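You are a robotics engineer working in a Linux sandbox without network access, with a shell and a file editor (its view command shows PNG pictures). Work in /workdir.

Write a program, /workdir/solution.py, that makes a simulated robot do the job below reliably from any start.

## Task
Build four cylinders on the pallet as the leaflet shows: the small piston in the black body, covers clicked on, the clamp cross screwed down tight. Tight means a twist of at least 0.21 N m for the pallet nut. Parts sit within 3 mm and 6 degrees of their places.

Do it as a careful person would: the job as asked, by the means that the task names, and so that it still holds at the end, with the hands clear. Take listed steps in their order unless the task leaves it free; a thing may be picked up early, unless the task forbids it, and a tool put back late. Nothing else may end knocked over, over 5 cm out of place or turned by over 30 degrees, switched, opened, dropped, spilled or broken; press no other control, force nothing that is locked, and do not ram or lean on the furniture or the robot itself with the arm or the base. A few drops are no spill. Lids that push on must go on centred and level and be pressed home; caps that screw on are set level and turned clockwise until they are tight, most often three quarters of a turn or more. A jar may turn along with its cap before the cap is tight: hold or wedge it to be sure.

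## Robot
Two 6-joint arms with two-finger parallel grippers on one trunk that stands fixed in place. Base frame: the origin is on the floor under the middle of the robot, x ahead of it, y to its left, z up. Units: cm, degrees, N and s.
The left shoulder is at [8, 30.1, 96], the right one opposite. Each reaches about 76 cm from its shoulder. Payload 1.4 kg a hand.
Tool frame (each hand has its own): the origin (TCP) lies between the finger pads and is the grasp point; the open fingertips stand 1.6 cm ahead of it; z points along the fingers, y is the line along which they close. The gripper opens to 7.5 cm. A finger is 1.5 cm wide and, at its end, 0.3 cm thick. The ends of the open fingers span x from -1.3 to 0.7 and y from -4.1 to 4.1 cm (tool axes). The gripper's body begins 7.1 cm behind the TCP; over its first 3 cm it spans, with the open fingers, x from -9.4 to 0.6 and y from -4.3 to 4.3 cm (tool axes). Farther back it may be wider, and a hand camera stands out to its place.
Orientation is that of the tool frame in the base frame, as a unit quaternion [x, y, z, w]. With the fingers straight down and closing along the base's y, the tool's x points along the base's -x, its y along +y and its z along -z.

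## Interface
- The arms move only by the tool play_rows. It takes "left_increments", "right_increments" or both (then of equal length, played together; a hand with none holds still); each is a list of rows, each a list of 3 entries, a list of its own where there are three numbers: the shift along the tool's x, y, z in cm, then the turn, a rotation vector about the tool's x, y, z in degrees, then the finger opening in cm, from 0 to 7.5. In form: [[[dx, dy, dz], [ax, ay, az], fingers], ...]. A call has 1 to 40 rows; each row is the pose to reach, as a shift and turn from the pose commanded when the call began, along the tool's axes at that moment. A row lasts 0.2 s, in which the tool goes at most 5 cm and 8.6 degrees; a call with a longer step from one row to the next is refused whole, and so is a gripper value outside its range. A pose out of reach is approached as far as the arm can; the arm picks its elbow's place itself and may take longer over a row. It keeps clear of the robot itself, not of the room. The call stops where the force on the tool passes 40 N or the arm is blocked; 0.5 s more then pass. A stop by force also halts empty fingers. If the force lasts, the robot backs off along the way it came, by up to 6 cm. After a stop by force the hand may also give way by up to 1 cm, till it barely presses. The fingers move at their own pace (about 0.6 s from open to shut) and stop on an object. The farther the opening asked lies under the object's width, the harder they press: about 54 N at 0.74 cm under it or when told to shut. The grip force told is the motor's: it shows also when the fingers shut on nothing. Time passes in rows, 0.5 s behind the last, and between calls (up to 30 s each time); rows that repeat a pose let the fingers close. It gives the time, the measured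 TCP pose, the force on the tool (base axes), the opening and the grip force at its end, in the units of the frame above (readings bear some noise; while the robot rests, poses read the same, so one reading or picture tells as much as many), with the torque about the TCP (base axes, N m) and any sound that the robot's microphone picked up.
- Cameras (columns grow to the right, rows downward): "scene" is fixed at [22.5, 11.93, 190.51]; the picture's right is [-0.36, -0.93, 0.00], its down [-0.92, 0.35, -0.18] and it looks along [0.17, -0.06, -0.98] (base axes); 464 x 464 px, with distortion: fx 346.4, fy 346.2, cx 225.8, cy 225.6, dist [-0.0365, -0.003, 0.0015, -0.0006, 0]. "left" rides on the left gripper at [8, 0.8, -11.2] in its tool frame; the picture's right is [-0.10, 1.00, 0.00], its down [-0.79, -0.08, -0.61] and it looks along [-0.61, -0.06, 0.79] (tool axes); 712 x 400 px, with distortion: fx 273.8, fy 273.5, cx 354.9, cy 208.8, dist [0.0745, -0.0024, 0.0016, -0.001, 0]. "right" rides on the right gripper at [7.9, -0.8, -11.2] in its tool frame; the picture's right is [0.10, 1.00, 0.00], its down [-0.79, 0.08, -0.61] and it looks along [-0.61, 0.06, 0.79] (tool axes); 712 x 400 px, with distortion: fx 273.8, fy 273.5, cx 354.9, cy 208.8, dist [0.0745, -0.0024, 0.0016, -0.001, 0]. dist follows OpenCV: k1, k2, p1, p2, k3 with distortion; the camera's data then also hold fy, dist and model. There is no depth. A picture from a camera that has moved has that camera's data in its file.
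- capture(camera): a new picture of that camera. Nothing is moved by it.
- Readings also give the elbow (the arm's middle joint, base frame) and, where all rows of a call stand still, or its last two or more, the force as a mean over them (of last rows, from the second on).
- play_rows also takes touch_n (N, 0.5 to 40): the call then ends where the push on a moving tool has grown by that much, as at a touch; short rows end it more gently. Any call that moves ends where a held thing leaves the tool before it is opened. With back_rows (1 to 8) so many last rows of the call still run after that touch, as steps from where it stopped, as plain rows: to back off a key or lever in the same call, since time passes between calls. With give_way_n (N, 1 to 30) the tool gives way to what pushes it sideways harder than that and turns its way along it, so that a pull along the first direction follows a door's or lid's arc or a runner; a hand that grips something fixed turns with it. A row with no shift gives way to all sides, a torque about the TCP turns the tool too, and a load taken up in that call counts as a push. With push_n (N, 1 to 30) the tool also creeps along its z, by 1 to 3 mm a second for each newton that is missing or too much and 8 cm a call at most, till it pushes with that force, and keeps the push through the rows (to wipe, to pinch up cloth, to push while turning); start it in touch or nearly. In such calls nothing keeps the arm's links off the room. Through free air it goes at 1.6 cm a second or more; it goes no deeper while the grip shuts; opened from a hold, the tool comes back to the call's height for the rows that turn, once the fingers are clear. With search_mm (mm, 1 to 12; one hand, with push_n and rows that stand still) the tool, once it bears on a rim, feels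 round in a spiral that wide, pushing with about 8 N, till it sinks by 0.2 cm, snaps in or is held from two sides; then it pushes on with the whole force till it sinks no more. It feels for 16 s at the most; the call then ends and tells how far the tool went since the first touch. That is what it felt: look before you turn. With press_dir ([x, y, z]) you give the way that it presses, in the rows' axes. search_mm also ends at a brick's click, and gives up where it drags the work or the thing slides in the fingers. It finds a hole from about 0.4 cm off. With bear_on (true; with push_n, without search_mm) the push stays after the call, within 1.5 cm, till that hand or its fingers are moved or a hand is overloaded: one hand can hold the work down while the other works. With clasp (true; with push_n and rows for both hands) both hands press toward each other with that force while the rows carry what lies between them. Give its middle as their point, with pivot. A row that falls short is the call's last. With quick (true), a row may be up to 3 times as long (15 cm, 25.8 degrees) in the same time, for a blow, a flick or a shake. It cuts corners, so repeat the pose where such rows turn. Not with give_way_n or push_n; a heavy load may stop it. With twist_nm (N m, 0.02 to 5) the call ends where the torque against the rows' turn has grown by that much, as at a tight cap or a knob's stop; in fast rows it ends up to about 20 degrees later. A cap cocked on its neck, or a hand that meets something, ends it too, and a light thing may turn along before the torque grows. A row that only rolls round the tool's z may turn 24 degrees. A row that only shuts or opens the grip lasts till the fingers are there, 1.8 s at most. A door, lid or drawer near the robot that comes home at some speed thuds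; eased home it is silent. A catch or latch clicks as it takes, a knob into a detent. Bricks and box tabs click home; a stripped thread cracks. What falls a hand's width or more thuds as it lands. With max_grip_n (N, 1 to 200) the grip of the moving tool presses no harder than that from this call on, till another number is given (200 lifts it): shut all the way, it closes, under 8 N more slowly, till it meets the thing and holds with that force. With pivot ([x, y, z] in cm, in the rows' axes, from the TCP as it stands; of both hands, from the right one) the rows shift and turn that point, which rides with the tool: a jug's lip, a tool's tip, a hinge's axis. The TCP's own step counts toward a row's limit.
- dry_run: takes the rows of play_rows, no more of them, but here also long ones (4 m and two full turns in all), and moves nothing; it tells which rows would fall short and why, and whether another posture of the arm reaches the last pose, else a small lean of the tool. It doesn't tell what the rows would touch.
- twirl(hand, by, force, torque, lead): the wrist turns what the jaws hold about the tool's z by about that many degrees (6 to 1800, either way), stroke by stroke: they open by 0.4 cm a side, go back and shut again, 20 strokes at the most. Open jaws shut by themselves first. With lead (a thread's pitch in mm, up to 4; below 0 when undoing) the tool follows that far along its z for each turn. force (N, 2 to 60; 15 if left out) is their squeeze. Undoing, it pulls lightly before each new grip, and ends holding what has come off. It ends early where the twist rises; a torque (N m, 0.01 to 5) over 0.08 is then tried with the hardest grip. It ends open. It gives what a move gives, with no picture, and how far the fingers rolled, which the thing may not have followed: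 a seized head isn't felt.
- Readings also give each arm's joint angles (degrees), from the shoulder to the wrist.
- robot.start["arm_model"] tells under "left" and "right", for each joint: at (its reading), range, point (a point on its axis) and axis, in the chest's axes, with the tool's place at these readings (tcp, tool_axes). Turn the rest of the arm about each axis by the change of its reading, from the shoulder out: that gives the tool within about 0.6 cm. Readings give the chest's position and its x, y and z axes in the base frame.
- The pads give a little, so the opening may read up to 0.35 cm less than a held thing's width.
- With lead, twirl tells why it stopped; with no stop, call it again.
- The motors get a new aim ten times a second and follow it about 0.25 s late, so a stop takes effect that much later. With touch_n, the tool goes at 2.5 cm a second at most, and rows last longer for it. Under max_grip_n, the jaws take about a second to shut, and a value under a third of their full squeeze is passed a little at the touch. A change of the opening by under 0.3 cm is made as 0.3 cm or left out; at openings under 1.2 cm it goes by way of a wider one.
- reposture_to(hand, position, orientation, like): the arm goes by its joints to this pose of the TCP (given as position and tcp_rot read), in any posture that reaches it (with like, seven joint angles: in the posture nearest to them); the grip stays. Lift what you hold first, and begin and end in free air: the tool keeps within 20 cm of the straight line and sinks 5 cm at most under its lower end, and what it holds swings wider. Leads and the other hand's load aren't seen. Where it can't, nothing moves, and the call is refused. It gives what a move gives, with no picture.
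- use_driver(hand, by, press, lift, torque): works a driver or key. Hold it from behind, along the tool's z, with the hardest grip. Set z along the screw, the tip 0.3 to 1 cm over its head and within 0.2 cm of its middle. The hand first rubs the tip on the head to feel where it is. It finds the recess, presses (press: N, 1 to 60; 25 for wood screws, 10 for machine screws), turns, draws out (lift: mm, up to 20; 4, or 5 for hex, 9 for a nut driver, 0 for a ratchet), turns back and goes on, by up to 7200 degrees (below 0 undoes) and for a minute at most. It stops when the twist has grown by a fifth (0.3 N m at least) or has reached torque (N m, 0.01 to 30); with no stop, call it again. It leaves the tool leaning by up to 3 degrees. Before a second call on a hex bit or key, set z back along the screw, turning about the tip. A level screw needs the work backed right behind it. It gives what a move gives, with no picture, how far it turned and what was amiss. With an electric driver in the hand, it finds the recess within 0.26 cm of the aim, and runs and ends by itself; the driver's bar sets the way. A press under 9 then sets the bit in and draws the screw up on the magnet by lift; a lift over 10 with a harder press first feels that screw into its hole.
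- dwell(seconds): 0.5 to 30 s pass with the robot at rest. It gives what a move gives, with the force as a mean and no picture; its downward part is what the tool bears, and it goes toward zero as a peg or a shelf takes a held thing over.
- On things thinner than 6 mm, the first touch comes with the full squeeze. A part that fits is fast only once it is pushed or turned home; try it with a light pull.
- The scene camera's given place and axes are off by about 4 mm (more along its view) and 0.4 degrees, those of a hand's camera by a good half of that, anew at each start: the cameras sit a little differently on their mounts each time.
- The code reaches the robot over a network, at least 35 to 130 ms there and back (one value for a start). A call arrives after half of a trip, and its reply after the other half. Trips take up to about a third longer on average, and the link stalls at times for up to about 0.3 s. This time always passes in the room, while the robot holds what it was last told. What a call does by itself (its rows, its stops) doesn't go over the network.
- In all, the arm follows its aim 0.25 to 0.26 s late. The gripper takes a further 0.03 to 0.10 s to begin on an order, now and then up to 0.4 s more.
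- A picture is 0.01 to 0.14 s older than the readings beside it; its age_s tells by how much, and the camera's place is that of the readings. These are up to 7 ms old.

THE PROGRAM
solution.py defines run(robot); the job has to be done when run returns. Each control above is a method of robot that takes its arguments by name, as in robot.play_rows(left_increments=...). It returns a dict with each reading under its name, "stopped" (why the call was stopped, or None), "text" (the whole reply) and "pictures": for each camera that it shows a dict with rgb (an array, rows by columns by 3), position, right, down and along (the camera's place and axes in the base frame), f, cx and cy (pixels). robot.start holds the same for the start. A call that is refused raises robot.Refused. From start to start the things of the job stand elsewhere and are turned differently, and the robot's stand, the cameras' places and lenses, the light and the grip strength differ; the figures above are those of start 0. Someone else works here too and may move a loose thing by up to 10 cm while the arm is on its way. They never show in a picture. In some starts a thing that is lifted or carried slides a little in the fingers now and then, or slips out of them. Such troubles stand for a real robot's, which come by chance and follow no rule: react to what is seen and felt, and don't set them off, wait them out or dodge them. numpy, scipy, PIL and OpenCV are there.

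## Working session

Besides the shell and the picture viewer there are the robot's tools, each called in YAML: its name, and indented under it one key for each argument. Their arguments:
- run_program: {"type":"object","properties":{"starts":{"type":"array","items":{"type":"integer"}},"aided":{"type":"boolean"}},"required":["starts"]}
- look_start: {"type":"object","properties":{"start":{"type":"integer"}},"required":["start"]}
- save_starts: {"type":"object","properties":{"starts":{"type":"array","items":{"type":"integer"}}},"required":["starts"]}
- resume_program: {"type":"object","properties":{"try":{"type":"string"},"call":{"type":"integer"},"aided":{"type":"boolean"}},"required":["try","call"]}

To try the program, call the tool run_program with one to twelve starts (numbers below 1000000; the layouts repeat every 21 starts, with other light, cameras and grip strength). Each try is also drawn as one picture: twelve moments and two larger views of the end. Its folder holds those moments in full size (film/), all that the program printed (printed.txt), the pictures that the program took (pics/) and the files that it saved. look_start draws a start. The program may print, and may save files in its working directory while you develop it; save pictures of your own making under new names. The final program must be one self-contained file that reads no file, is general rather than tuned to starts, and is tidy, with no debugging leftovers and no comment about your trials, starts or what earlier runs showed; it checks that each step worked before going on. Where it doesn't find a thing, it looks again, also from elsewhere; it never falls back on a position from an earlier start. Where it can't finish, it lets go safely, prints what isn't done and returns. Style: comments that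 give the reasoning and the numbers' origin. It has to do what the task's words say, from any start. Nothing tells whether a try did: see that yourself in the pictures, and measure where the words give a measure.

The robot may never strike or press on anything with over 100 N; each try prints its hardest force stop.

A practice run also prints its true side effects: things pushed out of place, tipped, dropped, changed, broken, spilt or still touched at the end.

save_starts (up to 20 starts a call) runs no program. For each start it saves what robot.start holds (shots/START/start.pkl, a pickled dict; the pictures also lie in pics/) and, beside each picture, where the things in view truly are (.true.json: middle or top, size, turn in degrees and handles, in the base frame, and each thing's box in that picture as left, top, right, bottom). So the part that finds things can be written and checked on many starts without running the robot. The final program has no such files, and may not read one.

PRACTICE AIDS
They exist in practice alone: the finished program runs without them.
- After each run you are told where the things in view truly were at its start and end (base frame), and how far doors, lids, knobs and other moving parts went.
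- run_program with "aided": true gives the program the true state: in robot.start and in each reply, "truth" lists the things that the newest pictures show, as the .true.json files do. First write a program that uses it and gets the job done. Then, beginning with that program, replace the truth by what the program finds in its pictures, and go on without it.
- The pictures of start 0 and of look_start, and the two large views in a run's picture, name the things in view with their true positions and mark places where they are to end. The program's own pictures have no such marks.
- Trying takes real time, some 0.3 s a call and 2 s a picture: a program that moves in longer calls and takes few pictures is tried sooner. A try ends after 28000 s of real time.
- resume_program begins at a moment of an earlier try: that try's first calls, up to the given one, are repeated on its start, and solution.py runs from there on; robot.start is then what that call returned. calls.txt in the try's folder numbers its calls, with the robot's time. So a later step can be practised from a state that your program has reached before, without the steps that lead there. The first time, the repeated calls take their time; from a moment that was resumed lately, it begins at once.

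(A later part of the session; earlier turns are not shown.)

```bash
cd /workdir; cat src/s40_fit.py src/s45_hand.py src/s50_kin.py src/s55_find.py
```

```text
# ---------------------------------------------------------------- fitting solids to a picture


class Picture:
    """One camera picture, with its lens, and its colours scaled so that the bench top is WOOD."""

    def __init__(self, data, gain=None):
        self.focal, self.middle = np.array([data["f"], data["fy"]]), np.array([data["cx"], data["cy"]])
        self.lens = np.array(data["dist"], float)
        axes = np.array([data["right"], data["down"], data["along"]], float).T
        self.read = pose(data["position"], Rotation.from_matrix(axes).as_matrix())
        self.raw = data["rgb"]
        self.height, self.width = self.raw.shape[:2]
        # The wood is by far the largest thing of its hue: red over green over blue, by moderate steps.
        r, g, b = (cv2.blur(self.raw, (3, 3))[::3, ::3].reshape(-1, 3) + 1.0).T
        wood = (r > 1.05 * g) & (r < 1.6 * g) & (g > 1.15 * b) & (g < 2.1 * b) & (r > 50)
        if wood.mean() > (0.02 if gain is None else 0.12):
            gain = COLOUR[WOOD] / [np.median(r[wood]), np.median(g[wood]), np.median(b[wood])]
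        self.gain = np.ones(3, np.float32) if gain is None else np.float32(gain)
        # A lens blurs light, not grey levels.  Only in light (about their square) does a blurred edge stay in place.
        self.light = cv2.GaussianBlur((self.raw * self.gain) ** 2, (0, 0), 0.6)
        self.rgb = np.sqrt(self.light)

    def project(self, points):
        x, y = np.moveaxis(points[..., :2] / np.maximum(points[..., 2:], 1e-3), -1, 0)
        k1, k2, p1, p2, _ = self.lens
        rr = x * x + y * y
        # Far outside the picture the lens polynomial folds back, so it is held at its value for r^2 = 4.
        held = np.minimum(rr, 4.0)
        k = 1 + k1 * held + k2 * held * held
        near = rr < 4.0
        bent = np.stack([x * k + near * (2 * p1 * x * y + p2 * (rr + 2 * x * x)),
                         y * k + near * (p1 * (rr + 2 * y * y) + 2 * p2 * x * y)], -1)
        return bent * self.focal + self.middle

    def rays(self, pixels):
        pixels = np.asarray(pixels, float).reshape(-1, 2)
        rays = np.c_[(pixels - self.middle) / self.focal, np.ones(len(pixels))]
        for _ in range(5):
            rays[:, :2] += 0.85 * (pixels - self.project(rays)) / self.focal
        return rays

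    def inside(self, pixels, margin=2):
        return ((pixels >= margin) & (pixels <= [self.width - 1 - margin, self.height - 1 - margin])).all(-1)

    def sample(self, image, pixels):
        flat = pixels.reshape(len(pixels), -1, 2).astype(np.float32)
        found = cv2.remap(image, flat[..., 0], flat[..., 1], cv2.INTER_CUBIC, borderMode=cv2.BORDER_REPLICATE)
        return found.reshape(pixels.shape[:-1] + image.shape[2:])

    def pull(self, points, normals):
        """How many pixels points move along their normals in the picture, per cm along the camera's axes."""
        here = self.project(points)
        return np.stack([((self.project(points + 1e-3 * e) - here) * normals).sum(1) for e in np.eye(3)], 1) * 1e3


def pixel_slopes(points, pull, frame):
    """The same for shifts and turns (degrees) of the points along and about the axes of frame."""
    return np.c_[pull @ frame[:3, :3], np.radians(np.cross(points - frame[:3, 3], pull) @ frame[:3, :3])]


def peaks(strength, steps):
    """Local maxima along each row, placed between the samples by a parabola: (places, heights), 0 high elsewhere."""
    before, at, after = strength[:, :-2], strength[:, 1:-1], strength[:, 2:]
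    peak = (at >= before) & (at > after) & (before > 0) & (after > 0)
    return steps[1:-1] + (steps[1] - steps[0]) / 2 * (after - before) / np.maximum(2 * at - before - after, 1e-6) * peak, at * peak


class Edges:
    """The edges that the first `count` of things should show in a picture; poses are in the camera's frame."""

    def __init__(self, picture, things, count, gap=3.0, outline_only=False):
        self.picture = picture
        columns = []
        for i, (shape, at) in enumerate(things[:count]):
            points, along, number = shape.edges(-at[:3, 3] @ at[:3, :3], gap / picture.focal[0])
            columns.append((points, carry(at, points), along @ at[:3, :3].T, number, np.full(len(points), i)))
        own, points, along, number, owner = [np.concatenate(column) for column in zip(*columns)]
        pixels = picture.project(points)
        way = picture.project(points + 0.01 * along) - pixels
        normal = unit(np.c_[-way[:, 1], way[:, 0]])
        index = np.flatnonzero(picture.inside(pixels, 3) & (points[:, 2] > 2))
        depth = cast(things, points[index] / points[index, 2:])[0]
        index = index[depth > points[index, 2] - 0.03]
        # What lies just to either side tells whether there is an edge at all, and between which colours.  A crease
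        # within one colour is weak, and of use only where no change of colour lies within two pixels.
        sides = picture.rays(np.concatenate([pixels[index] + k * normal[index] for k in (-0.25, 0.25, -2, 2)]))
        depth, stuff, facing, which = [np.array(np.split(column, 4)) for column in cast(things, sides)]
        change = stuff[0] != stuff[1]
        crease = ((facing[2] * facing[3]).sum(1) < 0.5) | (abs(depth[0] - depth[1]) > 0.8)
        crease &= ((facing[0] * facing[1]).sum(1) < 0.85) | (abs(depth[0] - depth[1]) > 0.8)
        keep = change | (crease & (stuff[2:] == stuff[0]).all(0) & (not outline_only))
        keep &= ~((stuff == FINGER) & (depth < points[index, 2] + 1.0)).any(0)
        stuff = stuff[:2]
        index, self.stuff, self.change = index[keep], stuff[:, keep], change[keep]
        self.own, self.points, self.number, self.owner = own[index], points[index], number[index], owner[index]
        self.pixels, self.normal = pixels[index], normal[index]
        step = COLOUR[self.stuff[1]] - COLOUR[self.stuff[0]]
        # Close under a part the white pallet lies in such deep shadow that it is the darker of the two.
        shaded = np.diff(COLOUR[self.stuff] * np.where(self.stuff == WHITE, 0.33, 1)[..., None], axis=0)[0]
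        self.ways = unit(np.stack([step, np.where(norm(shaded, axis=1, keepdims=True) > 60, shaded, step)], 1))
        # Bare metal mirrors its surroundings, and like colours differ by shading only: such edges have no known sign.
        metal = np.isin(self.stuff, (STEEL, COIL, SILVER)).any(0)
        self.signed = (norm(step, axis=1) > np.where(metal, 110, 35)) & (self.stuff != VOID).all(0)
        self.weight = np.where(self.signed, 1.0, np.where(self.change, 0.6, 0.3))

    def strength(self, slope):
        """How well colour slopes (edge, place, colour) agree with each edge."""
        size = norm(slope, axis=-1)
        along = (slope @ self.ways.transpose(0, 2, 1)).max(-1)
        return np.where(self.signed[:, None], size * np.clip(along / (size + 1e-6) / 0.7, 0, 1), size)

    def best_shift(self, reach):
        """The shift in the picture, up to reach pixels, that lays most of the edges on edges of the right kind."""
        step = 1 if reach <= 8 else 2
        rgb = cv2.GaussianBlur(self.picture.rgb, (0, 0), 0.6 * step)
        slopes = [cv2.Sobel(rgb, -1, dx, 1 - dx, scale=1 / 8) for dx in (1, 0)]
        span = np.arange(-(reach // step), reach // step + 1) * step
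        shifts = np.stack(np.meshgrid(span, span), -1).reshape(-1, 2)
        shifts = shifts[norm(shifts, axis=1) <= reach]
        some = self.pick(np.flatnonzero(self.change)[::max(1, self.change.sum() // 250)])
        u, v = np.moveaxis(np.rint(some.pixels).astype(int)[:, None] + shifts, -1, 0)
        u, v = u.clip(0, self.picture.width - 1), v.clip(0, self.picture.height - 1)
        across = slopes[0][v, u] * some.normal[:, :1, None] + slopes[1][v, u] * some.normal[:, 1:, None]
        along = slopes[1][v, u] * some.normal[:, :1, None] - slopes[0][v, u] * some.normal[:, 1:, None]
        s = np.maximum(some.strength(across) - 0.7 * norm(along, axis=-1), 0)
        score = some.weight @ (s / (s + 8.0)) * (1 - 0.15 * (norm(shifts, axis=1) / reach) ** 2)
        return shifts[score.argmax()].astype(float)

    def pick(self, index):
        out = copy.copy(self)
        for name, value in vars(self).items():
            if name != "picture":
                setattr(out, name, value[:, index] if name == "stuff" else value[index])
        return out

    def candidates(self, reach, shift):
        """Along each edge's normal: places (pixels from the edge) where the colour changes fastest, and how fast,
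        in grey levels per pixel."""
        steps = np.arange(-reach - 1, reach + 1.01, 0.5)
        along = self.normal[:, ::-1] * [1, -1]
        line = (self.pixels + shift)[:, None] + steps[:, None] * self.normal[:, None]
        light = sum(self.picture.sample(self.picture.light, line + k * along[:, None]) for k in (-1.2, 0, 1.2)).clip(1) / 3
        slope = (light[:, 2:] - light[:, :-2]) / (2 * np.sqrt(light.mean(1, keepdims=True)))
        place, strength = peaks(self.strength(slope) * self.picture.inside(line[:, 1:-1], 1), steps[1:-1])
        return place + (self.normal @ shift)[:, None], strength


class Fit:
    """Moves things (in the camera's frame) till their edges lie on the picture's.

    The unknowns are steps of six numbers: one of the whole room against the camera, then one of each thing in its
    own frame; `doubt` is their covariance.  `room` moves with the things and `hand` with the camera; these two only
    hide things or give them a background.
    """

    def __init__(self, picture, things, doubt, room=(), hand=(), reaches=(4, 2), search=0):
        count = len(things)
        prior = inv(doubt)
        self.state, self.doubt = np.zeros(len(prior)), doubt
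        self.poses, motion = [at for _, at in things], np.eye(4)
        self.shares, self.counts, self.edges = np.zeros(count), np.zeros(count), None
        for stage, reach in enumerate(reaches):
            scene = [(shape, at) for (shape, _), at in zip(things, self.poses)]
            scene += [(shape, motion @ at) for shape, at in room] + list(hand)
            edges = Edges(picture, scene, count, gap=4.0 if reach > 4 else 3.0, outline_only=reach > 4)
            if edges.change.sum() < 6:
                return
            shift = edges.best_shift(search) if search and stage == 0 else np.zeros(2)
            place, strength = edges.candidates(reach, shift)
            # Grain makes slopes of 2 or 3 grey levels; of two edges near each other the stronger is liked better.
            firm, liking = strength ** 2 / (strength ** 2 + 5.0 ** 2), strength / (strength + 15.0)
            rows, offset = np.arange(len(place)), edges.normal @ shift
            points, here = edges.points, np.zeros(len(place))
            for width in np.geomspace(0.7 * reach, max(0.5, 0.2 * reach), 5):
                j = (liking * np.exp(-0.5 * ((place - offset[:, None]) / (1.5 * width)) ** 2)).argmax(1)
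                aim = place[rows, j]
                weight = edges.weight * firm[rows, j] / (1 + ((aim - offset) / width) ** 2) ** 2
                pull = picture.pull(points, edges.normal)
                slopes = np.zeros((len(points), len(prior)))
                slopes[:, :6] = pixel_slopes(points, pull, motion)
                for i, at in enumerate(self.poses):
                    own = edges.owner == i
                    slopes[own, 6 + 6 * i:12 + 6 * i] = pixel_slopes(points[own], pull[own], at)
                information = slopes.T @ (slopes * weight[:, None]) + prior
                self.state += np.linalg.solve(information, slopes.T @ (weight * (aim - here)) - prior @ self.state)
                motion = step_pose(self.state[:6])
                self.poses = [motion @ at @ step_pose(self.state[6 + 6 * i:12 + 6 * i]) for i, (_, at) in enumerate(things)]
                stack = np.array(self.poses)[edges.owner]
                points = np.einsum("kij,kj->ki", stack[:, :3, :3], edges.own) + stack[:, :3, 3]
                offset = here = ((picture.project(points) - edges.pixels) * edges.normal).sum(1)
        self.edges, self.doubt = edges, inv(information)
        # An edge counts as found where a clear change of colour lies within a pixel of it.
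        self.found = (abs(aim - here) < 1.0) & (strength[rows, j] > 4.0)
        worth = edges.weight * np.where(edges.change, 1.0, 0.5)
        self.counts = np.bincount(edges.owner, worth, count)
        self.shares = np.bincount(edges.owner, worth * self.found, count) / np.maximum(self.counts, 1e-6)


# ---------------------------------------------------------------- the hand
# Tool frame.  One finger at opening 0, level by level: z, its far edge's x, its inner and its outer face's y.

FINGER_LEVELS = ((1.4, -0.45, 0.0, 0.25), (-1.5, -2.7, 0.0, 0.7), (-5.2, -6.1, 0.2, 2.3), (-7.2, -9.0, 0.2, 2.7))
FINGER_NEAR = 0.72
# Its outline as the hand's camera sees it: down the outer edge, along the tip and up the inner face's far edge.
FINGER_OUTLINE = np.array([(0.75, 2.13, -4.88), (0.75, 1.29, -2.88), (0.75, 0.68, -1.42), (0.75, 0.22, 1.14), (0.77, 0.0, 1.34),
                           (-0.3, -0.06, 1.25), (-1.82, -0.04, -0.38), (-3.33, 0.07, -2.08), (-4.78, 0.16, -3.68)])


def make_finger(side):
    """A finger's solid, 0.06 cm too large so that it masks safely."""
    shape = Shape()
    for pair in zip(FINGER_LEVELS[:-1], FINGER_LEVELS[1:]):
        shape.block(FINGER, [(x, side * y, z) for z, far, inner, outer in pair
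                             for x in (FINGER_NEAR + 0.1, far) for y in (inner - 0.06, outer + 0.1)])
    return shape.block(FINGER, [(x, side * y, z) for x in (1.0, -9.0) for y in (-4.6, 2.9) for z in (-5.9, -7.6)])


FINGERS = {side: make_finger(side) for side in (1, -1)}
PALM = Shape().block(FINGER, [(x, y, z) for x in (-9.4, 1.2) for y in (-4.6, 4.6) for z in (-13.0, -6.6)])


def hand_solids(tool, opening):
    return [(PALM, tool)] + [(FINGERS[side], tool @ pose((0, side * opening / 2, 0))) for side in (1, -1)]


def fit_mount(pictures, mount, opening):
    """Where the camera truly sits in the tool frame, from the open fingers' outline in its pictures.

    The given place is off by about 0.25 cm and 0.25 degrees.  The fingers stay put in the pictures while all else
    moves, so the brightest value of each pixel shows them dark on a light ground.
    """
    picture = pictures[0]
    light = np.max([p.light.mean(2) for p in pictures], 0)
    share = (np.arange(8)[:, None] + 0.5) / 8
    pieces = [(a + share * (b - a), np.tile(unit(b - a), (8, 1))) for a, b in zip(FINGER_OUTLINE[:-1], FINGER_OUTLINE[1:])
              if norm(b - a) > 0.5]
    own, along = [np.concatenate(column) for column in zip(*pieces)]
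    side = np.repeat([1.0, -1.0], len(own))[:, None]
    own, along = [np.r_[v, v * [1, -1, 1]] for v in (own + [0, opening / 2, 0], along)]
    prior, state = np.diag(1 / np.repeat([0.25, 0.25], 3) ** 2), np.zeros(6)
    for reach in (16, 12, 8, 5, 3, 2, 2):
        tool = inv(mount) @ step_pose(state)
        points = carry(tool, own)
        pixels = picture.project(points)
        way = picture.project(carry(tool, own + 0.01 * along)) - pixels
        outward = unit(np.c_[-way[:, 1], way[:, 0]]) * side
        steps = np.arange(-reach - 1, reach + 1.01, 0.5)
        line = picture.sample(light, pixels[:, None] + steps[:, None] * outward[:, None])
        place, strength = peaks((line[:, 2:] - line[:, :-2]).clip(0), steps[1:-1])
        j = (np.arange(len(place)), strength.argmax(1))
        weight = 4.0 * (strength[j] > 500) / (1 + (place[j] / (0.4 * reach)) ** 2)
        slopes = pixel_slopes(points, picture.pull(points, outward), tool)
        state += np.linalg.solve(slopes.T @ (slopes * weight[:, None]) + prior, slopes.T @ (weight * place[j]) - prior @ state)
    return inv(step_pose(state)) @ mount, float(np.mean((abs(place[j]) < 1) & (weight > 0)))


# ---------------------------------------------------------------- the arms' geometry
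# Lengths are those of robot.start["arm_model"].  side is +1 for the left arm and -1 for the right one.

UPPER_ARM, FOREARM, FOREARM_BEND, WRIST_LINK = 26.4, 25.225, 13.76, 7.4
SHOULDER_OUT = 2.0
WRIST_TO_TCP = np.array([4.4, 0.0, 16.63])


def root_of(side):
    return np.array([6.0, 30.0 * side, 96.0])


def orient(yaw, tilt):
    """Tool axes with the fingers closing on a level line, tipped up from straight down by tilt, toward yaw."""
    return turn([0, 0, yaw]) @ turn([0, -tilt, 0]) @ np.diag([-1.0, 1.0, -1.0])


def joint_frames(side, q):
    """The frame behind each joint; the joints turn about their z, y, y, y, x and z."""
    links = (pose(root_of(side), turn([0, 0, -side * q[0]])), pose((SHOULDER_OUT, 0, 0), turn([0, q[1], 0])),
             pose((0, 0, UPPER_ARM), turn([0, q[2] - FOREARM_BEND, 0])), pose((0, 0, FOREARM), turn([0, q[3] + FOREARM_BEND, 0])),
             pose((0, 0, WRIST_LINK), turn([-side * (q[4] - 90), 0, 0])), pose((0, 0, 0), turn([0, 0, -side * q[5]])))
    return list(itertools.accumulate(links, np.matmul))


def tool_for(side, q):
    return joint_frames(side, q)[-1] @ pose(WRIST_TO_TCP)


def joints_for(side, at):
    """Joint angles for tool poses, and how far from the shoulder they put the wrist (cm)."""
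    x, z = at[..., :3, 0], at[..., :3, 2]
    w = at[..., :3, 3] - at[..., :3, :3] @ WRIST_TO_TCP - root_of(side)
    ahead = unit(w * [1, 1, 0])
    across = np.cross(UP, ahead)
    pitch = np.arctan2((z * ahead).sum(-1), -z[..., 2])
    r = norm(w[..., :2], axis=-1) - SHOULDER_OUT - WRIST_LINK * np.sin(pitch)
    h = w[..., 2] + WRIST_LINK * np.cos(pitch)
    stretch = np.hypot(r, h)
    bend = np.arccos(np.clip((stretch ** 2 - UPPER_ARM ** 2 - FOREARM ** 2) / (2 * UPPER_ARM * FOREARM), -1, 1))
    shoulder = np.arctan2(r, h) - np.arctan2(FOREARM * np.sin(bend), UPPER_ARM + FOREARM * np.cos(bend))
    unrolled = -(ahead * np.cos(pitch)[..., None] + UP * np.sin(pitch)[..., None])
    roll = np.arctan2((x * np.cross(z, unrolled)).sum(-1), (x * unrolled).sum(-1))
    q = np.degrees([-side * np.arctan2(w[..., 1], w[..., 0]), shoulder, bend, np.pi - pitch - shoulder - bend,
                    side * np.arcsin(np.clip((z * across).sum(-1), -1, 1)), -side * roll])
    return np.moveaxis(q, 0, -1) + [0, 0, FOREARM_BEND, -FOREARM_BEND, 90, 0], stretch


class Errors:
    """Why a hand isn't where it is read: offsets of the joints, the arm's root and the tool, and sag under weight.

    The last six numbers take up what is left over in one posture; they fade as the arm leaves it.
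    """

    SPREAD = np.r_[[1.5, 1.5, 1.5, 3.5, 3.5, 3.5], [0.6] * 3, [0.6] * 3, [0.25] * 3, [0.4] * 3, [0.6] * 3, [0.07] * 3, [0.12] * 3]
    LOCAL = slice(21, 27)

    def __init__(self, side):
        self.side, self.values, self.posture = side, np.zeros(len(self.SPREAD)), np.zeros(6)

    def fading(self, q):
        return np.exp(-norm(q - self.posture) / 25.0)

    def parts(self, q, values):
        """The joints' offsets, and the poses in front of and behind the arm."""
        frames = joint_frames(self.side, q)
        # The shoulder, the elbow and the wrist sag by the level distance to the hand; 40 cm gives the stated number.
        levers = [(frames[5][:3, 3] + 8 * frames[5][:3, 2] - f[:3, 3]) @ frames[0][:3, 0] / 40 for f in frames[1:4]]
        root = pose(root_of(self.side))
        return (values[:6] + np.r_[0, values[18:21] * levers, 0, 0], root @ step_pose(values[6:12]) @ inv(root),
                step_pose(values[12:18] + values[self.LOCAL] * self.fading(q)))

    def true(self, read, values=None):
        q = joints_for(self.side, read)[0]
        offsets, front, back = self.parts(q, self.values if values is None else values)
        return front @ tool_for(self.side, q + offsets) @ inv(tool_for(self.side, q)) @ read @ back

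    def read(self, true):
        """The reading at which the tool is truly at this pose, or None beyond the arm's length."""
        q = joints_for(self.side, true)[0]
        for _ in range(3):
            offsets, front, back = self.parts(q, self.values)
            q, stretch = joints_for(self.side, inv(front) @ true @ inv(back))
            q = q - offsets
        return tool_for(self.side, q) if stretch < UPPER_ARM + FOREARM else None


# ---------------------------------------------------------------- finding parts in a picture


def colour_maps(picture):
    """For each colour name, the pixels that may be of it.  Ratios between the channels hardly change in a shadow."""
    r, g, b = np.moveaxis(cv2.GaussianBlur(picture.rgb, (0, 0), 0.5) + 4, -1, 0)
    warm, yellow, bright = np.log(r / g), np.log(g / b), (r + g + b) / 386
    wood = (abs(warm - 0.205) < 0.1) & (abs(yellow - 0.36) < 0.13) & (bright > 0.45) & (bright < 1.45)
    plain = (abs(warm - 0.03) < 0.17) & (abs(yellow) < 0.24)
    red = (warm > 0.6) & (yellow < 0.2)
    black = (bright < 0.56) & (yellow < 0.33) & (warm > -0.25)
    brass = (yellow > 0.52) & (warm > 0.18) & (warm < 0.7)
    maps = {"wood": wood, "white": plain & (bright > 0.85), "grey": plain & (bright > 0.3),
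            "dark grey": (abs(warm + 0.04) < 0.2) & (abs(yellow + 0.06) < 0.25) & (bright > 0.25) & (bright < 1.15),
            "red": red, "orange": (warm > 0.55) & (yellow > 0.1), "blue": (warm < -0.22) & (yellow < -0.25),
            "yellow": (yellow > 0.7) & (warm < 0.5), "black": black, "brass": brass}
    maps.update({"not " + name: ~pixels for name, pixels in maps.items()})
    maps["not wood"] &= ~brass & (warm > -0.2)
    return maps


class Search:
    """Tries each kind of part at all places of the bench top that one picture shows."""

    def __init__(self, picture, eye, solids):
        self.picture, self.eye, self.to_camera = picture, eye, inv(eye)
        self.maps = colour_maps(picture)
        # How far away the known things and the fingers are, at every third pixel.
        u, v = np.meshgrid(np.arange(1, picture.width + 1, 3), np.arange(1, picture.height + 1, 3))
        self.rays = picture.rays(np.c_[u.ravel(), v.ravel()])
        self.known = np.full(u.shape, 1e4, np.float32)
        self.explain(solids)

    def explain(self, solids):
        depth = cast(solids, self.rays)[0].reshape(self.known.shape).astype(np.float32)
        self.known = np.minimum(self.known, cv2.erode(depth, np.ones((3, 3))))

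    def test(self, places, points, colour):
        """For points of a part at each place (x, y, yaw): how many can be seen, and how many of those have the colour."""
        c, s = np.cos(places[:, 2:]), np.sin(places[:, 2:])
        spots = np.stack([places[:, :1] + c * points[:, 0] - s * points[:, 1], places[:, 1:2] + s * points[:, 0] + c * points[:, 1],
                          TABLE_Z + points[:, 2] + 0 * c], -1)
        spots = carry(self.to_camera, spots)
        pixels = self.picture.project(spots)
        seen = self.picture.inside(pixels, 1) & (spots[..., 2] > 3)
        u, v = np.moveaxis(np.rint(pixels * seen[..., None]).astype(int), -1, 0)
        seen &= self.known[v // 3, u // 3] > spots[..., 2] + 1.5
        return seen.sum(1), (seen & self.maps[colour][v, u]).sum(1)

    def places(self, kind, middle, reach):
        """Likely poses of the kind within reach of middle, the best first, with their scores."""
        gap = np.clip(0.25 * kind.radius, 0.22, 0.5 if kind is CROSS else 0.9)
        x, y = [a.ravel() for a in np.meshgrid(*[np.arange(m - reach, m + reach, gap) for m in middle])]
        # Beyond 50 cm a spring is under 9 pixels wide, and within 18 degrees of level all things hide each other.
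        away = np.hypot(x - self.eye[0, 3], y - self.eye[1, 3])
        near = (away < min(50 if kind.radius < 2.1 else 60, 3.1 * (self.eye[2, 3] - TABLE_Z))) & (np.hypot(x - middle[0], y - middle[1]) < reach)
        places = np.c_[x, y, np.arctan2(self.eye[1, 3] - y, self.eye[0, 3] - x)][near]
        colour, points = kind.probes[0]
        if kind.period:
            hub = np.r_[ring(0.9, 1.0, 4)] if kind is CROSS else ring(4.0, 0.9, 8)
            seen, right = self.test(places, hub, colour)
            places = places[(right >= 0.45 * seen) & (right >= 3)]
            yaws = np.radians(np.arange(0, min(kind.period, 180), 7.5))
            places = np.c_[np.repeat(places[:, :2], len(yaws), 0), np.tile(yaws, len(places))]
        else:
            places = places[self.test(places, points[[0, len(points) // 2]], colour)[1] > 0]
        score = np.ones(len(places))
        for colour, points in kind.probes + [("wood", kind.around)]:
            seen, right = self.test(places, points, colour)
            share = right / np.maximum(seen, 1)
            keep = (share >= (0.75 if colour == "wood" and not kind.period else 0.65)) & (seen >= 0.5 * len(points))
            places, score = places[keep], (score * share * (seen / len(points)) ** 0.2)[keep]
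        found = []
        while len(places) and len(found) < kind.count + 2:
            best = places[score.argmax()]
            close = norm(places[:, :2] - best[:2], axis=1) < 1.5 * kind.radius
            # All places that do about as well surround the true one.
            top = close & (score > 0.93 * score.max())
            found.append((upright(*places[top, :2].mean(0), TABLE_Z, np.degrees(best[2])), score.max()))
            places, score = places[~close], score[~close]
        return found

    def wood_at(self, spots):
        """Which of these places (x, y) show bare wood."""
        return self.test(np.c_[spots, np.zeros(len(spots))], np.zeros((1, 3)), "wood")[1] > 0
```

```bash
cd /workdir; cat src/s60_world.py src/s65_room.py
```

```text
# ---------------------------------------------------------------- what is where


class Thing:
    def __init__(self, kind, at, slot):
        self.kind, self.at, self.slot = kind, at, slot
        self.placed, self.sightings, self.misses = False, 0, 0


class Eye:
    """A hand's camera: its mount as given and as found, and the errors of the arm that carries it."""

    def __init__(self, side, given_mount, slot):
        self.errors, self.slot = Errors(side), slot
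        self.given_mount = self.mount = given_mount
        self.gain, self.opening = None, 7.5
        # The thing in the fingers, its pose in the tool frame, and that pose when it was taken or had last slid.
        self.load = self.hold = self.taken = None

    def hold_doubt(self, spread):
        """A covariance for steps of the load in its own frame, from their spread at the pads, in the tool's axes.
        Every part is gripped by a round wall, so it turns about its own axis as easily as about the fingers' y."""
        pads = inv(self.taken) @ pose(PAD)
        slopes = np.array([step_of(pads @ step_pose(0.01 * e) @ inv(pads)) * 100 for e in np.eye(6)]).T
        return slopes * np.square(spread) @ slopes.T + np.diag([0, 0, 0, 0, 0, spread[4] ** 2])


class View:
    """What one picture told: per thing its pose, the share of its edges that were found, and how many there were."""

    def __init__(self, picture, eye):
        self.picture, self.eye = picture, eye
        self.read = picture.read @ inv(eye.given_mount)
        self.poses, self.shares, self.counts = {}, {}, {}

    def camera(self, values=None):
        return self.eye.errors.true(self.read, values) @ self.eye.mount

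    def hand(self):
        eye = self.eye
        return hand_solids(inv(eye.mount), eye.opening) + ([(eye.load.kind.shape, inv(eye.mount) @ eye.hold)] if eye.load else [])

    def shows(self, thing):
        return self.shares.get(thing, 0) >= least_share(thing.kind) and self.counts[thing] >= 4


def least_share(kind):
    """The share of its edges that a thing shows where it truly is.  Bare metal shows fewer."""
    return 0.45 if kind in (SPRING, BODIES[SILVER], LARGE_PISTON, SMALL_PISTON) else 0.55


class World:
    """A Kalman filter over both arms' errors and the x, y and yaw of all things, fed by the hands' pictures."""

    # What a single picture gets wrong about a thing however many edges it shows: cm and degrees.
    SCATTER = np.array([0.025, 0.025, 0.025, 0.15, 0.15, 0.15])
    # How well a part's pose at the pads is known when it has been taken, and when it may have slid between them.
    FIRM, LOOSE = (0.06, 0.05, 0.06, 0.4, 0.8, 0.4), (0.3, 0.06, 0.3, 0.6, 5.0, 0.6)

    def __init__(self):
        self.doubt = np.diag(np.tile(Errors.SPREAD, 2) ** 2)
        self.eyes, self.things = [], []
        # For each kind, the places that a part of it has gone from.
        self.gone = {}
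        # The middles of 1 cm cells over all that the arms reach, and which of them have been seen as bare wood.
        self.cells = np.stack(np.meshgrid(np.arange(15.0, 90), np.arange(-70.0, 80), indexing="ij"), -1)
        self.bare = np.zeros(self.cells.shape[:2], bool)

    def add_eye(self, side, given_mount):
        self.eyes.append(Eye(side, given_mount, len(self.eyes) * len(Errors.SPREAD)))
        return self.eyes[-1]

    def add(self, kind, at, spread):
        self.things.append(Thing(kind, at, len(self.doubt)))
        self.doubt = np.pad(self.doubt, (0, 3))
        self.put(self.things[-1], at, spread)
        return self.things[-1]

    def put(self, thing, at, spread):
        """The thing now stands upright here, give or take spread (cm)."""
        own = slice(thing.slot, thing.slot + 3)
        self.doubt[own] = self.doubt[:, own] = 0
        yaw_spread = min(np.degrees(spread / thing.kind.radius), 6.0) if thing.kind.period else 0.01
        self.doubt[own, own] = np.diag([spread, spread, yaw_spread]) ** 2
        thing.at, thing.misses = upright(*at[:3, 3], yaw_of(at)), 0

    def forget(self, thing):
        self.things.remove(thing)
        self.gone.setdefault(thing.kind, []).append(thing.at[:2, 3])

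    def stir(self, thing, spread):
        """The thing has been touched, and may have moved by that much."""
        self.doubt[[thing.slot, thing.slot + 1], [thing.slot, thing.slot + 1]] += spread ** 2

    def scatter(self, thing):
        return self.SCATTER * (4 if thing.kind is SPRING else 1)

    def standing(self):
        return [t for t in self.things if all(t is not eye.load for eye in self.eyes)]

    def all_of(self, kind):
        return [t for t in self.things if t.kind is kind]

    def open_view(self, eye, data):
        view = View(Picture(data, eye.gain), eye)
        eye.gain = view.picture.gain
        errors = eye.errors
        q = joints_for(errors.side, view.read)[0]
        kept = errors.fading(q)
        local = np.arange(len(Errors.SPREAD))[Errors.LOCAL] + eye.slot
        errors.values[Errors.LOCAL] *= kept
        errors.posture = q
        self.doubt[local] *= kept
        self.doubt[:, local] *= kept
        self.doubt[local, local] += (1 - kept ** 2) * Errors.SPREAD[Errors.LOCAL] ** 2
        return view

    def in_view(self, view):
        to_camera = inv(view.camera())
        found = []
        for thing in self.standing():
            middle = carry(to_camera @ thing.at, UP * thing.kind.height / 2)
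            corners = carry(to_camera @ thing.at, np.r_[ring(thing.kind.radius, 0, 6), [UP * thing.kind.height]])
            if norm(middle) < 55 and (view.picture.inside(view.picture.project(corners), 0) & (corners[:, 2] > 3)).any():
                found.append(thing)
        return found

    def background(self, view, without=()):
        to_camera = inv(view.camera())
        return ([(t.kind.shape, to_camera @ t.at) for t in self.in_view(view) if t not in without and not t.misses]
                + [(TABLE, to_camera @ pose(UP * TABLE_Z))])

    def fit(self, view, things, scatter):
        """Fits the things to the view.  Returns the fit, and its unknowns' slopes and covariance."""
        eye, camera = view.eye, view.camera()
        to_camera, values = inv(camera), eye.errors.values
        slopes = np.zeros((6 + 6 * len(things), len(self.doubt)))
        for k, e in enumerate(np.eye(len(values))):
            slopes[:6, eye.slot + k] = step_of(inv(view.camera(values + 0.01 * e)) @ camera) * 100
        for i, thing in enumerate(things):
            slopes[6 + 6 * i:8 + 6 * i, thing.slot:thing.slot + 2] = thing.at[:2, :2].T
            slopes[11 + 6 * i, thing.slot + 2] = 1
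        spread = [[0.01] * 6] + [scatter.get(t, self.scatter(t)) for t in things]
        doubt = slopes @ self.doubt @ slopes.T + np.diag(np.concatenate(spread) ** 2)
        solids = [(t.kind.shape, to_camera @ t.at) for t in things]
        # The first search along each edge reaches over two standard deviations of where the things show.
        shifts = [np.sqrt(np.trace(doubt[:3, :3]) + np.trace(doubt[6 + 6 * i:9 + 6 * i, 6 + 6 * i:9 + 6 * i])) / norm(at[:3, 3])
                  for i, (_, at) in enumerate(solids)]
        pixels = 1.2 * view.picture.focal[0] * (max(shifts, default=0) + np.radians(np.sqrt(np.trace(doubt[3:6, 3:6]))))
        reaches = [r for r in (13, 8, 5) if r < 1.6 * pixels] + [4, 2]
        fit = Fit(view.picture, solids, doubt, self.background(view, things), view.hand(), reaches, int(min(pixels, 40)) if pixels > 8 else 0)
        return fit, slopes, doubt

    def fit_load(self, view):
        """Finds where the part sits in the fingers.  Its place on the bench told its distance from the camera better
        than its size does, so that is kept unless the picture shows that it has slid."""
        eye = view.eye
        loose, firm = eye.hold_doubt(self.LOOSE), eye.hold_doubt(self.FIRM)
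        fits = []
        for reaches, search in (((4, 2), 0), ((8, 5, 3, 2), 20)):
            fits.append(Fit(view.picture, [(eye.load.kind.shape, inv(eye.mount) @ eye.taken)], block_diag(1e-6 * np.eye(6), loose),
                            self.background(view), hand_solids(inv(eye.mount), eye.opening), reaches, search))
            if fits[0].shares[0] > least_share(eye.load.kind) + 0.25:
                break
        # However it slides, its axis stays midway between the fingers.
        centred = abs(carry(eye.mount @ fits[-1].poses[0], np.outer((0, 3), UP))[:, 1]).max() < 0.3
        fit = fits[-1] if centred and fits[-1].shares[0] > fits[0].shares[0] + 0.1 else fits[0]
        view.shares[eye.load], view.counts[eye.load], view.load_fit = fit.shares[0], fit.counts[0], fit
        if not view.shows(eye.load):
            return
        own = inv(fit.doubt[6:, 6:])
        noise = inv(own - 0.999 * inv(loose))
        seen = noise @ own @ fit.state[6:]
        noise += np.diag(self.scatter(eye.load) ** 2)
        surprise = seen @ np.linalg.solve(firm + noise, seen)
        slid = surprise > 16
        doubt = loose if slid else firm
        eye.hold = eye.taken @ step_pose(doubt @ np.linalg.solve(doubt + noise, seen))
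        note("    hold", "share %.2f/%d" % (fit.shares[0], fit.counts[0]), "surprise %.1f" % surprise, "loose", fit.state[6:], "used", step_of(inv(eye.taken) @ eye.hold))
        if slid:
            eye.taken = eye.hold

    def learn(self, view, scatter=None):
        """Fits all that the view should show, and takes what fits into the filter."""
        eye = view.eye
        if eye.load:
            self.fit_load(view)
        # A spring inside its body shows too little of itself.
        things = tried = [t for t in self.in_view(view) if not (t.placed and t.kind is SPRING)]
        for _ in range(3):
            if not things:
                break
            fit, slopes, doubt = self.fit(view, things, scatter or {})
            for thing, share, count in zip(things, fit.shares, fit.counts):
                view.shares[thing], view.counts[thing] = share, count
            # A thing that doesn't fit has been moved, or is hidden by something unknown; it mustn't pull the rest.
            wrong = [t for t in things if view.counts[t] >= 4 and not view.shows(t)]
            if not wrong:
                self.update(view, things, fit, slopes, doubt)
                break
            things = [t for t in things if t not in wrong]
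        for thing in tried:
            if view.counts[thing] >= 4:
                thing.sightings += view.shows(thing)
                thing.misses = 0 if view.shows(thing) or thing.placed else thing.misses + 1

    def update(self, view, things, fit, slopes, doubt):
        eye = view.eye
        gain = self.doubt @ slopes.T @ inv(doubt)
        self.doubt -= gain @ (doubt - fit.doubt) @ gain.T
        self.doubt = (self.doubt + self.doubt.T) / 2
        change = gain @ fit.state
        # The errors act on the camera's pose not quite linearly; a second step makes up for that.
        own = slice(eye.slot, eye.slot + len(Errors.SPREAD))
        camera = view.camera()
        left_over = slopes[:6] @ change - step_of(inv(view.camera(eye.errors.values + change[own])) @ camera)
        change[own] += Errors.SPREAD ** 2 * (slopes[:6, own].T @ np.linalg.solve(slopes[:6, own] * Errors.SPREAD ** 2 @ slopes[:6, own].T, left_over))
        for other in self.eyes:
            other.errors.values += change[other.slot:other.slot + len(Errors.SPREAD)]
        for thing in self.things:
            dx, dy, yaw = change[thing.slot:thing.slot + 3]
            thing.at = moved(thing.at, (dx, dy, 0)) @ upright(0, 0, 0, yaw)
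        camera = view.camera()
        for thing, at in zip(things, fit.poses):
            view.poses[thing] = camera @ at
        view.fit = fit

    def confirm(self, view, kind, at, without=()):
        """Fits one part by itself near a pose.  Returns the share of its edges found, their number and its pose."""
        camera = view.camera()
        to_camera = inv(camera)
        room = self.background(view, without)
        # While the arm's errors are little known, the bench top's height and slope in the picture are so too.
        own = slice(view.eye.slot, view.eye.slot + 6)
        loose = np.sqrt(np.diag(self.doubt)[own] / Errors.SPREAD[:6] ** 2)[3:5].max()
        doubt = np.diag(np.r_[[0.01] * 6, 0.5, 0.5, 0.05 + 1.5 * loose, [0.2 + 4 * loose] * 2, 5.0 if kind.period else 0.01] ** 2)
        tries = []
        for yaw in (0, 180) if kind.period == 360 else (0,):
            fit = Fit(view.picture, [(kind.shape, to_camera @ at @ upright(0, 0, 0, yaw))], doubt, room, view.hand(),
                      reaches=(13, 8, 5, 3, 2) if kind.period else (4, 3, 2))
            tries.append((fit.shares[0], fit.counts[0], camera @ fit.poses[0]))
        return max(tries, key=lambda found: found[0])

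    def discover(self, view, kinds, middle=(52, 5), reach=62):
        """Adds the parts of these kinds that the view shows and that aren't known yet, and drops those that are gone."""
        camera = view.camera()
        to_camera = inv(camera)
        search = Search(view.picture, camera, self.background(view)[:-1] + view.hand())
        for thing in [t for t in self.standing() if t.misses]:
            if search.wood_at(carry(thing.at, ring(0.6 * thing.kind.columns[0, 2], 0, 6))[:, :2]).all():
                self.forget(thing)
        new = []
        for kind in kinds:
            for at, score in search.places(kind, middle, reach):
                if score < (0.85 if kind is SPRING else 0.6):
                    continue
                share, count, at = self.confirm(view, kind, at)
                if share < least_share(kind) + 0.2 or count < (6 if kind is SPRING else 12):
                    continue
                # It is one of the missing ones, if it stands where that stood or there would be too many otherwise.
                lost = sorted((t for t in self.all_of(kind) if t.misses), key=lambda t: norm(t.at[:2, 3] - at[:2, 3]))
                if lost and (norm(lost[0].at[:2, 3] - at[:2, 3]) < 2 * kind.radius or len(self.all_of(kind)) >= kind.count):
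                    self.things.remove(lost[0])
                if all(norm(t.at[:2, 3] - at[:2, 3]) > max(t.kind.width, kind.width) / 2 + 0.5 for t in self.standing() if not t.misses):
                    new.append(self.add(kind, pose((*at[:2, 3], TABLE_Z), at[:3, :3]), 2.0 if kind is BASE else 0.4))
                    search.explain([(kind.shape, to_camera @ at)])
        near = norm(self.cells - camera[:2, 3], axis=-1) < 3.1 * (camera[2, 3] - TABLE_Z)
        self.bare[near] |= search.wood_at(self.cells[near])
        return new


# ---------------------------------------------------------------- room for the hand

# The robot's beam, on which both arms stand: its front face and its top, with the room that dry_run asks for.
BEAM_X, BEAM_TOP = 17.4, 86.0
# The point of the pads that a part's axis runs through; for any tilt that axis leaves the pads by their lowest corner.
PAD = np.array([0.1, 0.0, 0.7])
FINGER_TIP = 1.4


def hand_points(opening, mount):
    """Points on the hand's skin (tool frame), each with the room that it needs under it."""
    points = []
    levels = np.array(FINGER_LEVELS)[::-1]
    for z in np.r_[np.arange(1.4, -2, -0.6), np.arange(-2.6, -7.3, -0.9)]:
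        far, inner, outer = [np.interp(z, levels[:, 0], levels[:, k]) for k in (1, 2, 3)]
        for x in np.linspace(FINGER_NEAR, far, int((FINGER_NEAR - far) / 1.1) + 2):
            points += [(x, side * (opening / 2 + y), z, 0.02 + 0.1 * (1.4 - z)) for side in (1, -1) for y in (inner, outer + 0.1)]
    points += [(x, y, -6.2, 0.8) for x in (0.8, -3, -6, -9.4) for y in np.linspace(-4.4, 4.4, 9)]
    points += [(x - 4.4, y, z, 1.0) for z in (-10, -14, -18) for x, y, _ in ring(5.0, 0, 10)]
    camera = mount[:3, 3]
    points += [(*(share * camera + (1 - share) * np.array([0, 0, -11.0])), 1.5) for share in np.linspace(0.1, 0.9, 6)]
    # The camera's housing lies behind its lens.
    housing = camera - 1.0 * mount[:3, 2]
    points += [(*(housing + 1.8 * unit(np.array(way, float))), 0.7) for way in itertools.product((-1, 0, 1), repeat=3) if any(way)]
    return np.array(points)


def load_points(kind, hold):
    """The same for the underside of a part in the fingers."""
    points = np.concatenate([ring(r, 0, 8) + [x, y, 0] for x, y, r, _ in kind.columns[::1 + len(kind.columns) // 40]])
    if kind is PALLET:
        points = np.r_[points[::4], frame_points(7.9, 6.2, 0)]
    return np.c_[carry(hold, points), np.zeros(len(points))]


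def columns_of(thing):
    return np.c_[carry(thing.at, thing.kind.columns * [1, 1, 0, 1] @ np.eye(4)[:, [0, 1, 3]]), thing.kind.columns[:, 2]]


class Room:
    """For each height, the level distance from every place to the nearest thing that rises above it."""

    CELL, CORNER, SIZE = 0.2, np.array([0.0, -75.0]), (480, 780)

    def __init__(self, columns):
        columns = np.array(columns)
        tops = np.ceil(columns[:, 2] * 5 - 0.3) / 5
        self.tops = np.r_[np.unique(tops), BEAM_TOP]
        free = np.ones(self.SIZE, np.uint8)
        free[:int(BEAM_X / self.CELL)] = 0
        self.distance = np.full((len(self.tops) + 1,) + self.SIZE, 30.0, np.float32)
        for k, top in list(enumerate(self.tops))[::-1]:
            for x, y, _, r in columns[tops == top]:
                middle = np.rint(([x, y] - self.CORNER) / self.CELL * 16).astype(int)[::-1]
                cv2.circle(free, tuple(middle.tolist()), int((r / self.CELL - 0.3) * 16), 0, -1, shift=4)
            self.distance[k] = cv2.distanceTransform(free, cv2.DIST_L2, 5) * self.CELL

    def clearance(self, poses, points, extra=0.0):
        """For each pose, the least level distance of the points to things that come within their room plus extra."""
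        spots = np.einsum("...ij,pj->...pi", poses[..., :3, :3], points[:, :3]) + poses[..., None, :3, 3]
        height = spots[..., 2] - points[:, 3] - extra
        i, j = np.moveaxis(np.rint((spots[..., :2] - self.CORNER) / self.CELL).astype(int).clip(0, np.array(self.SIZE) - 1), -1, 0)
        return (self.distance[np.searchsorted(self.tops, height), i, j] * (height > TABLE_Z)).min(-1)
```

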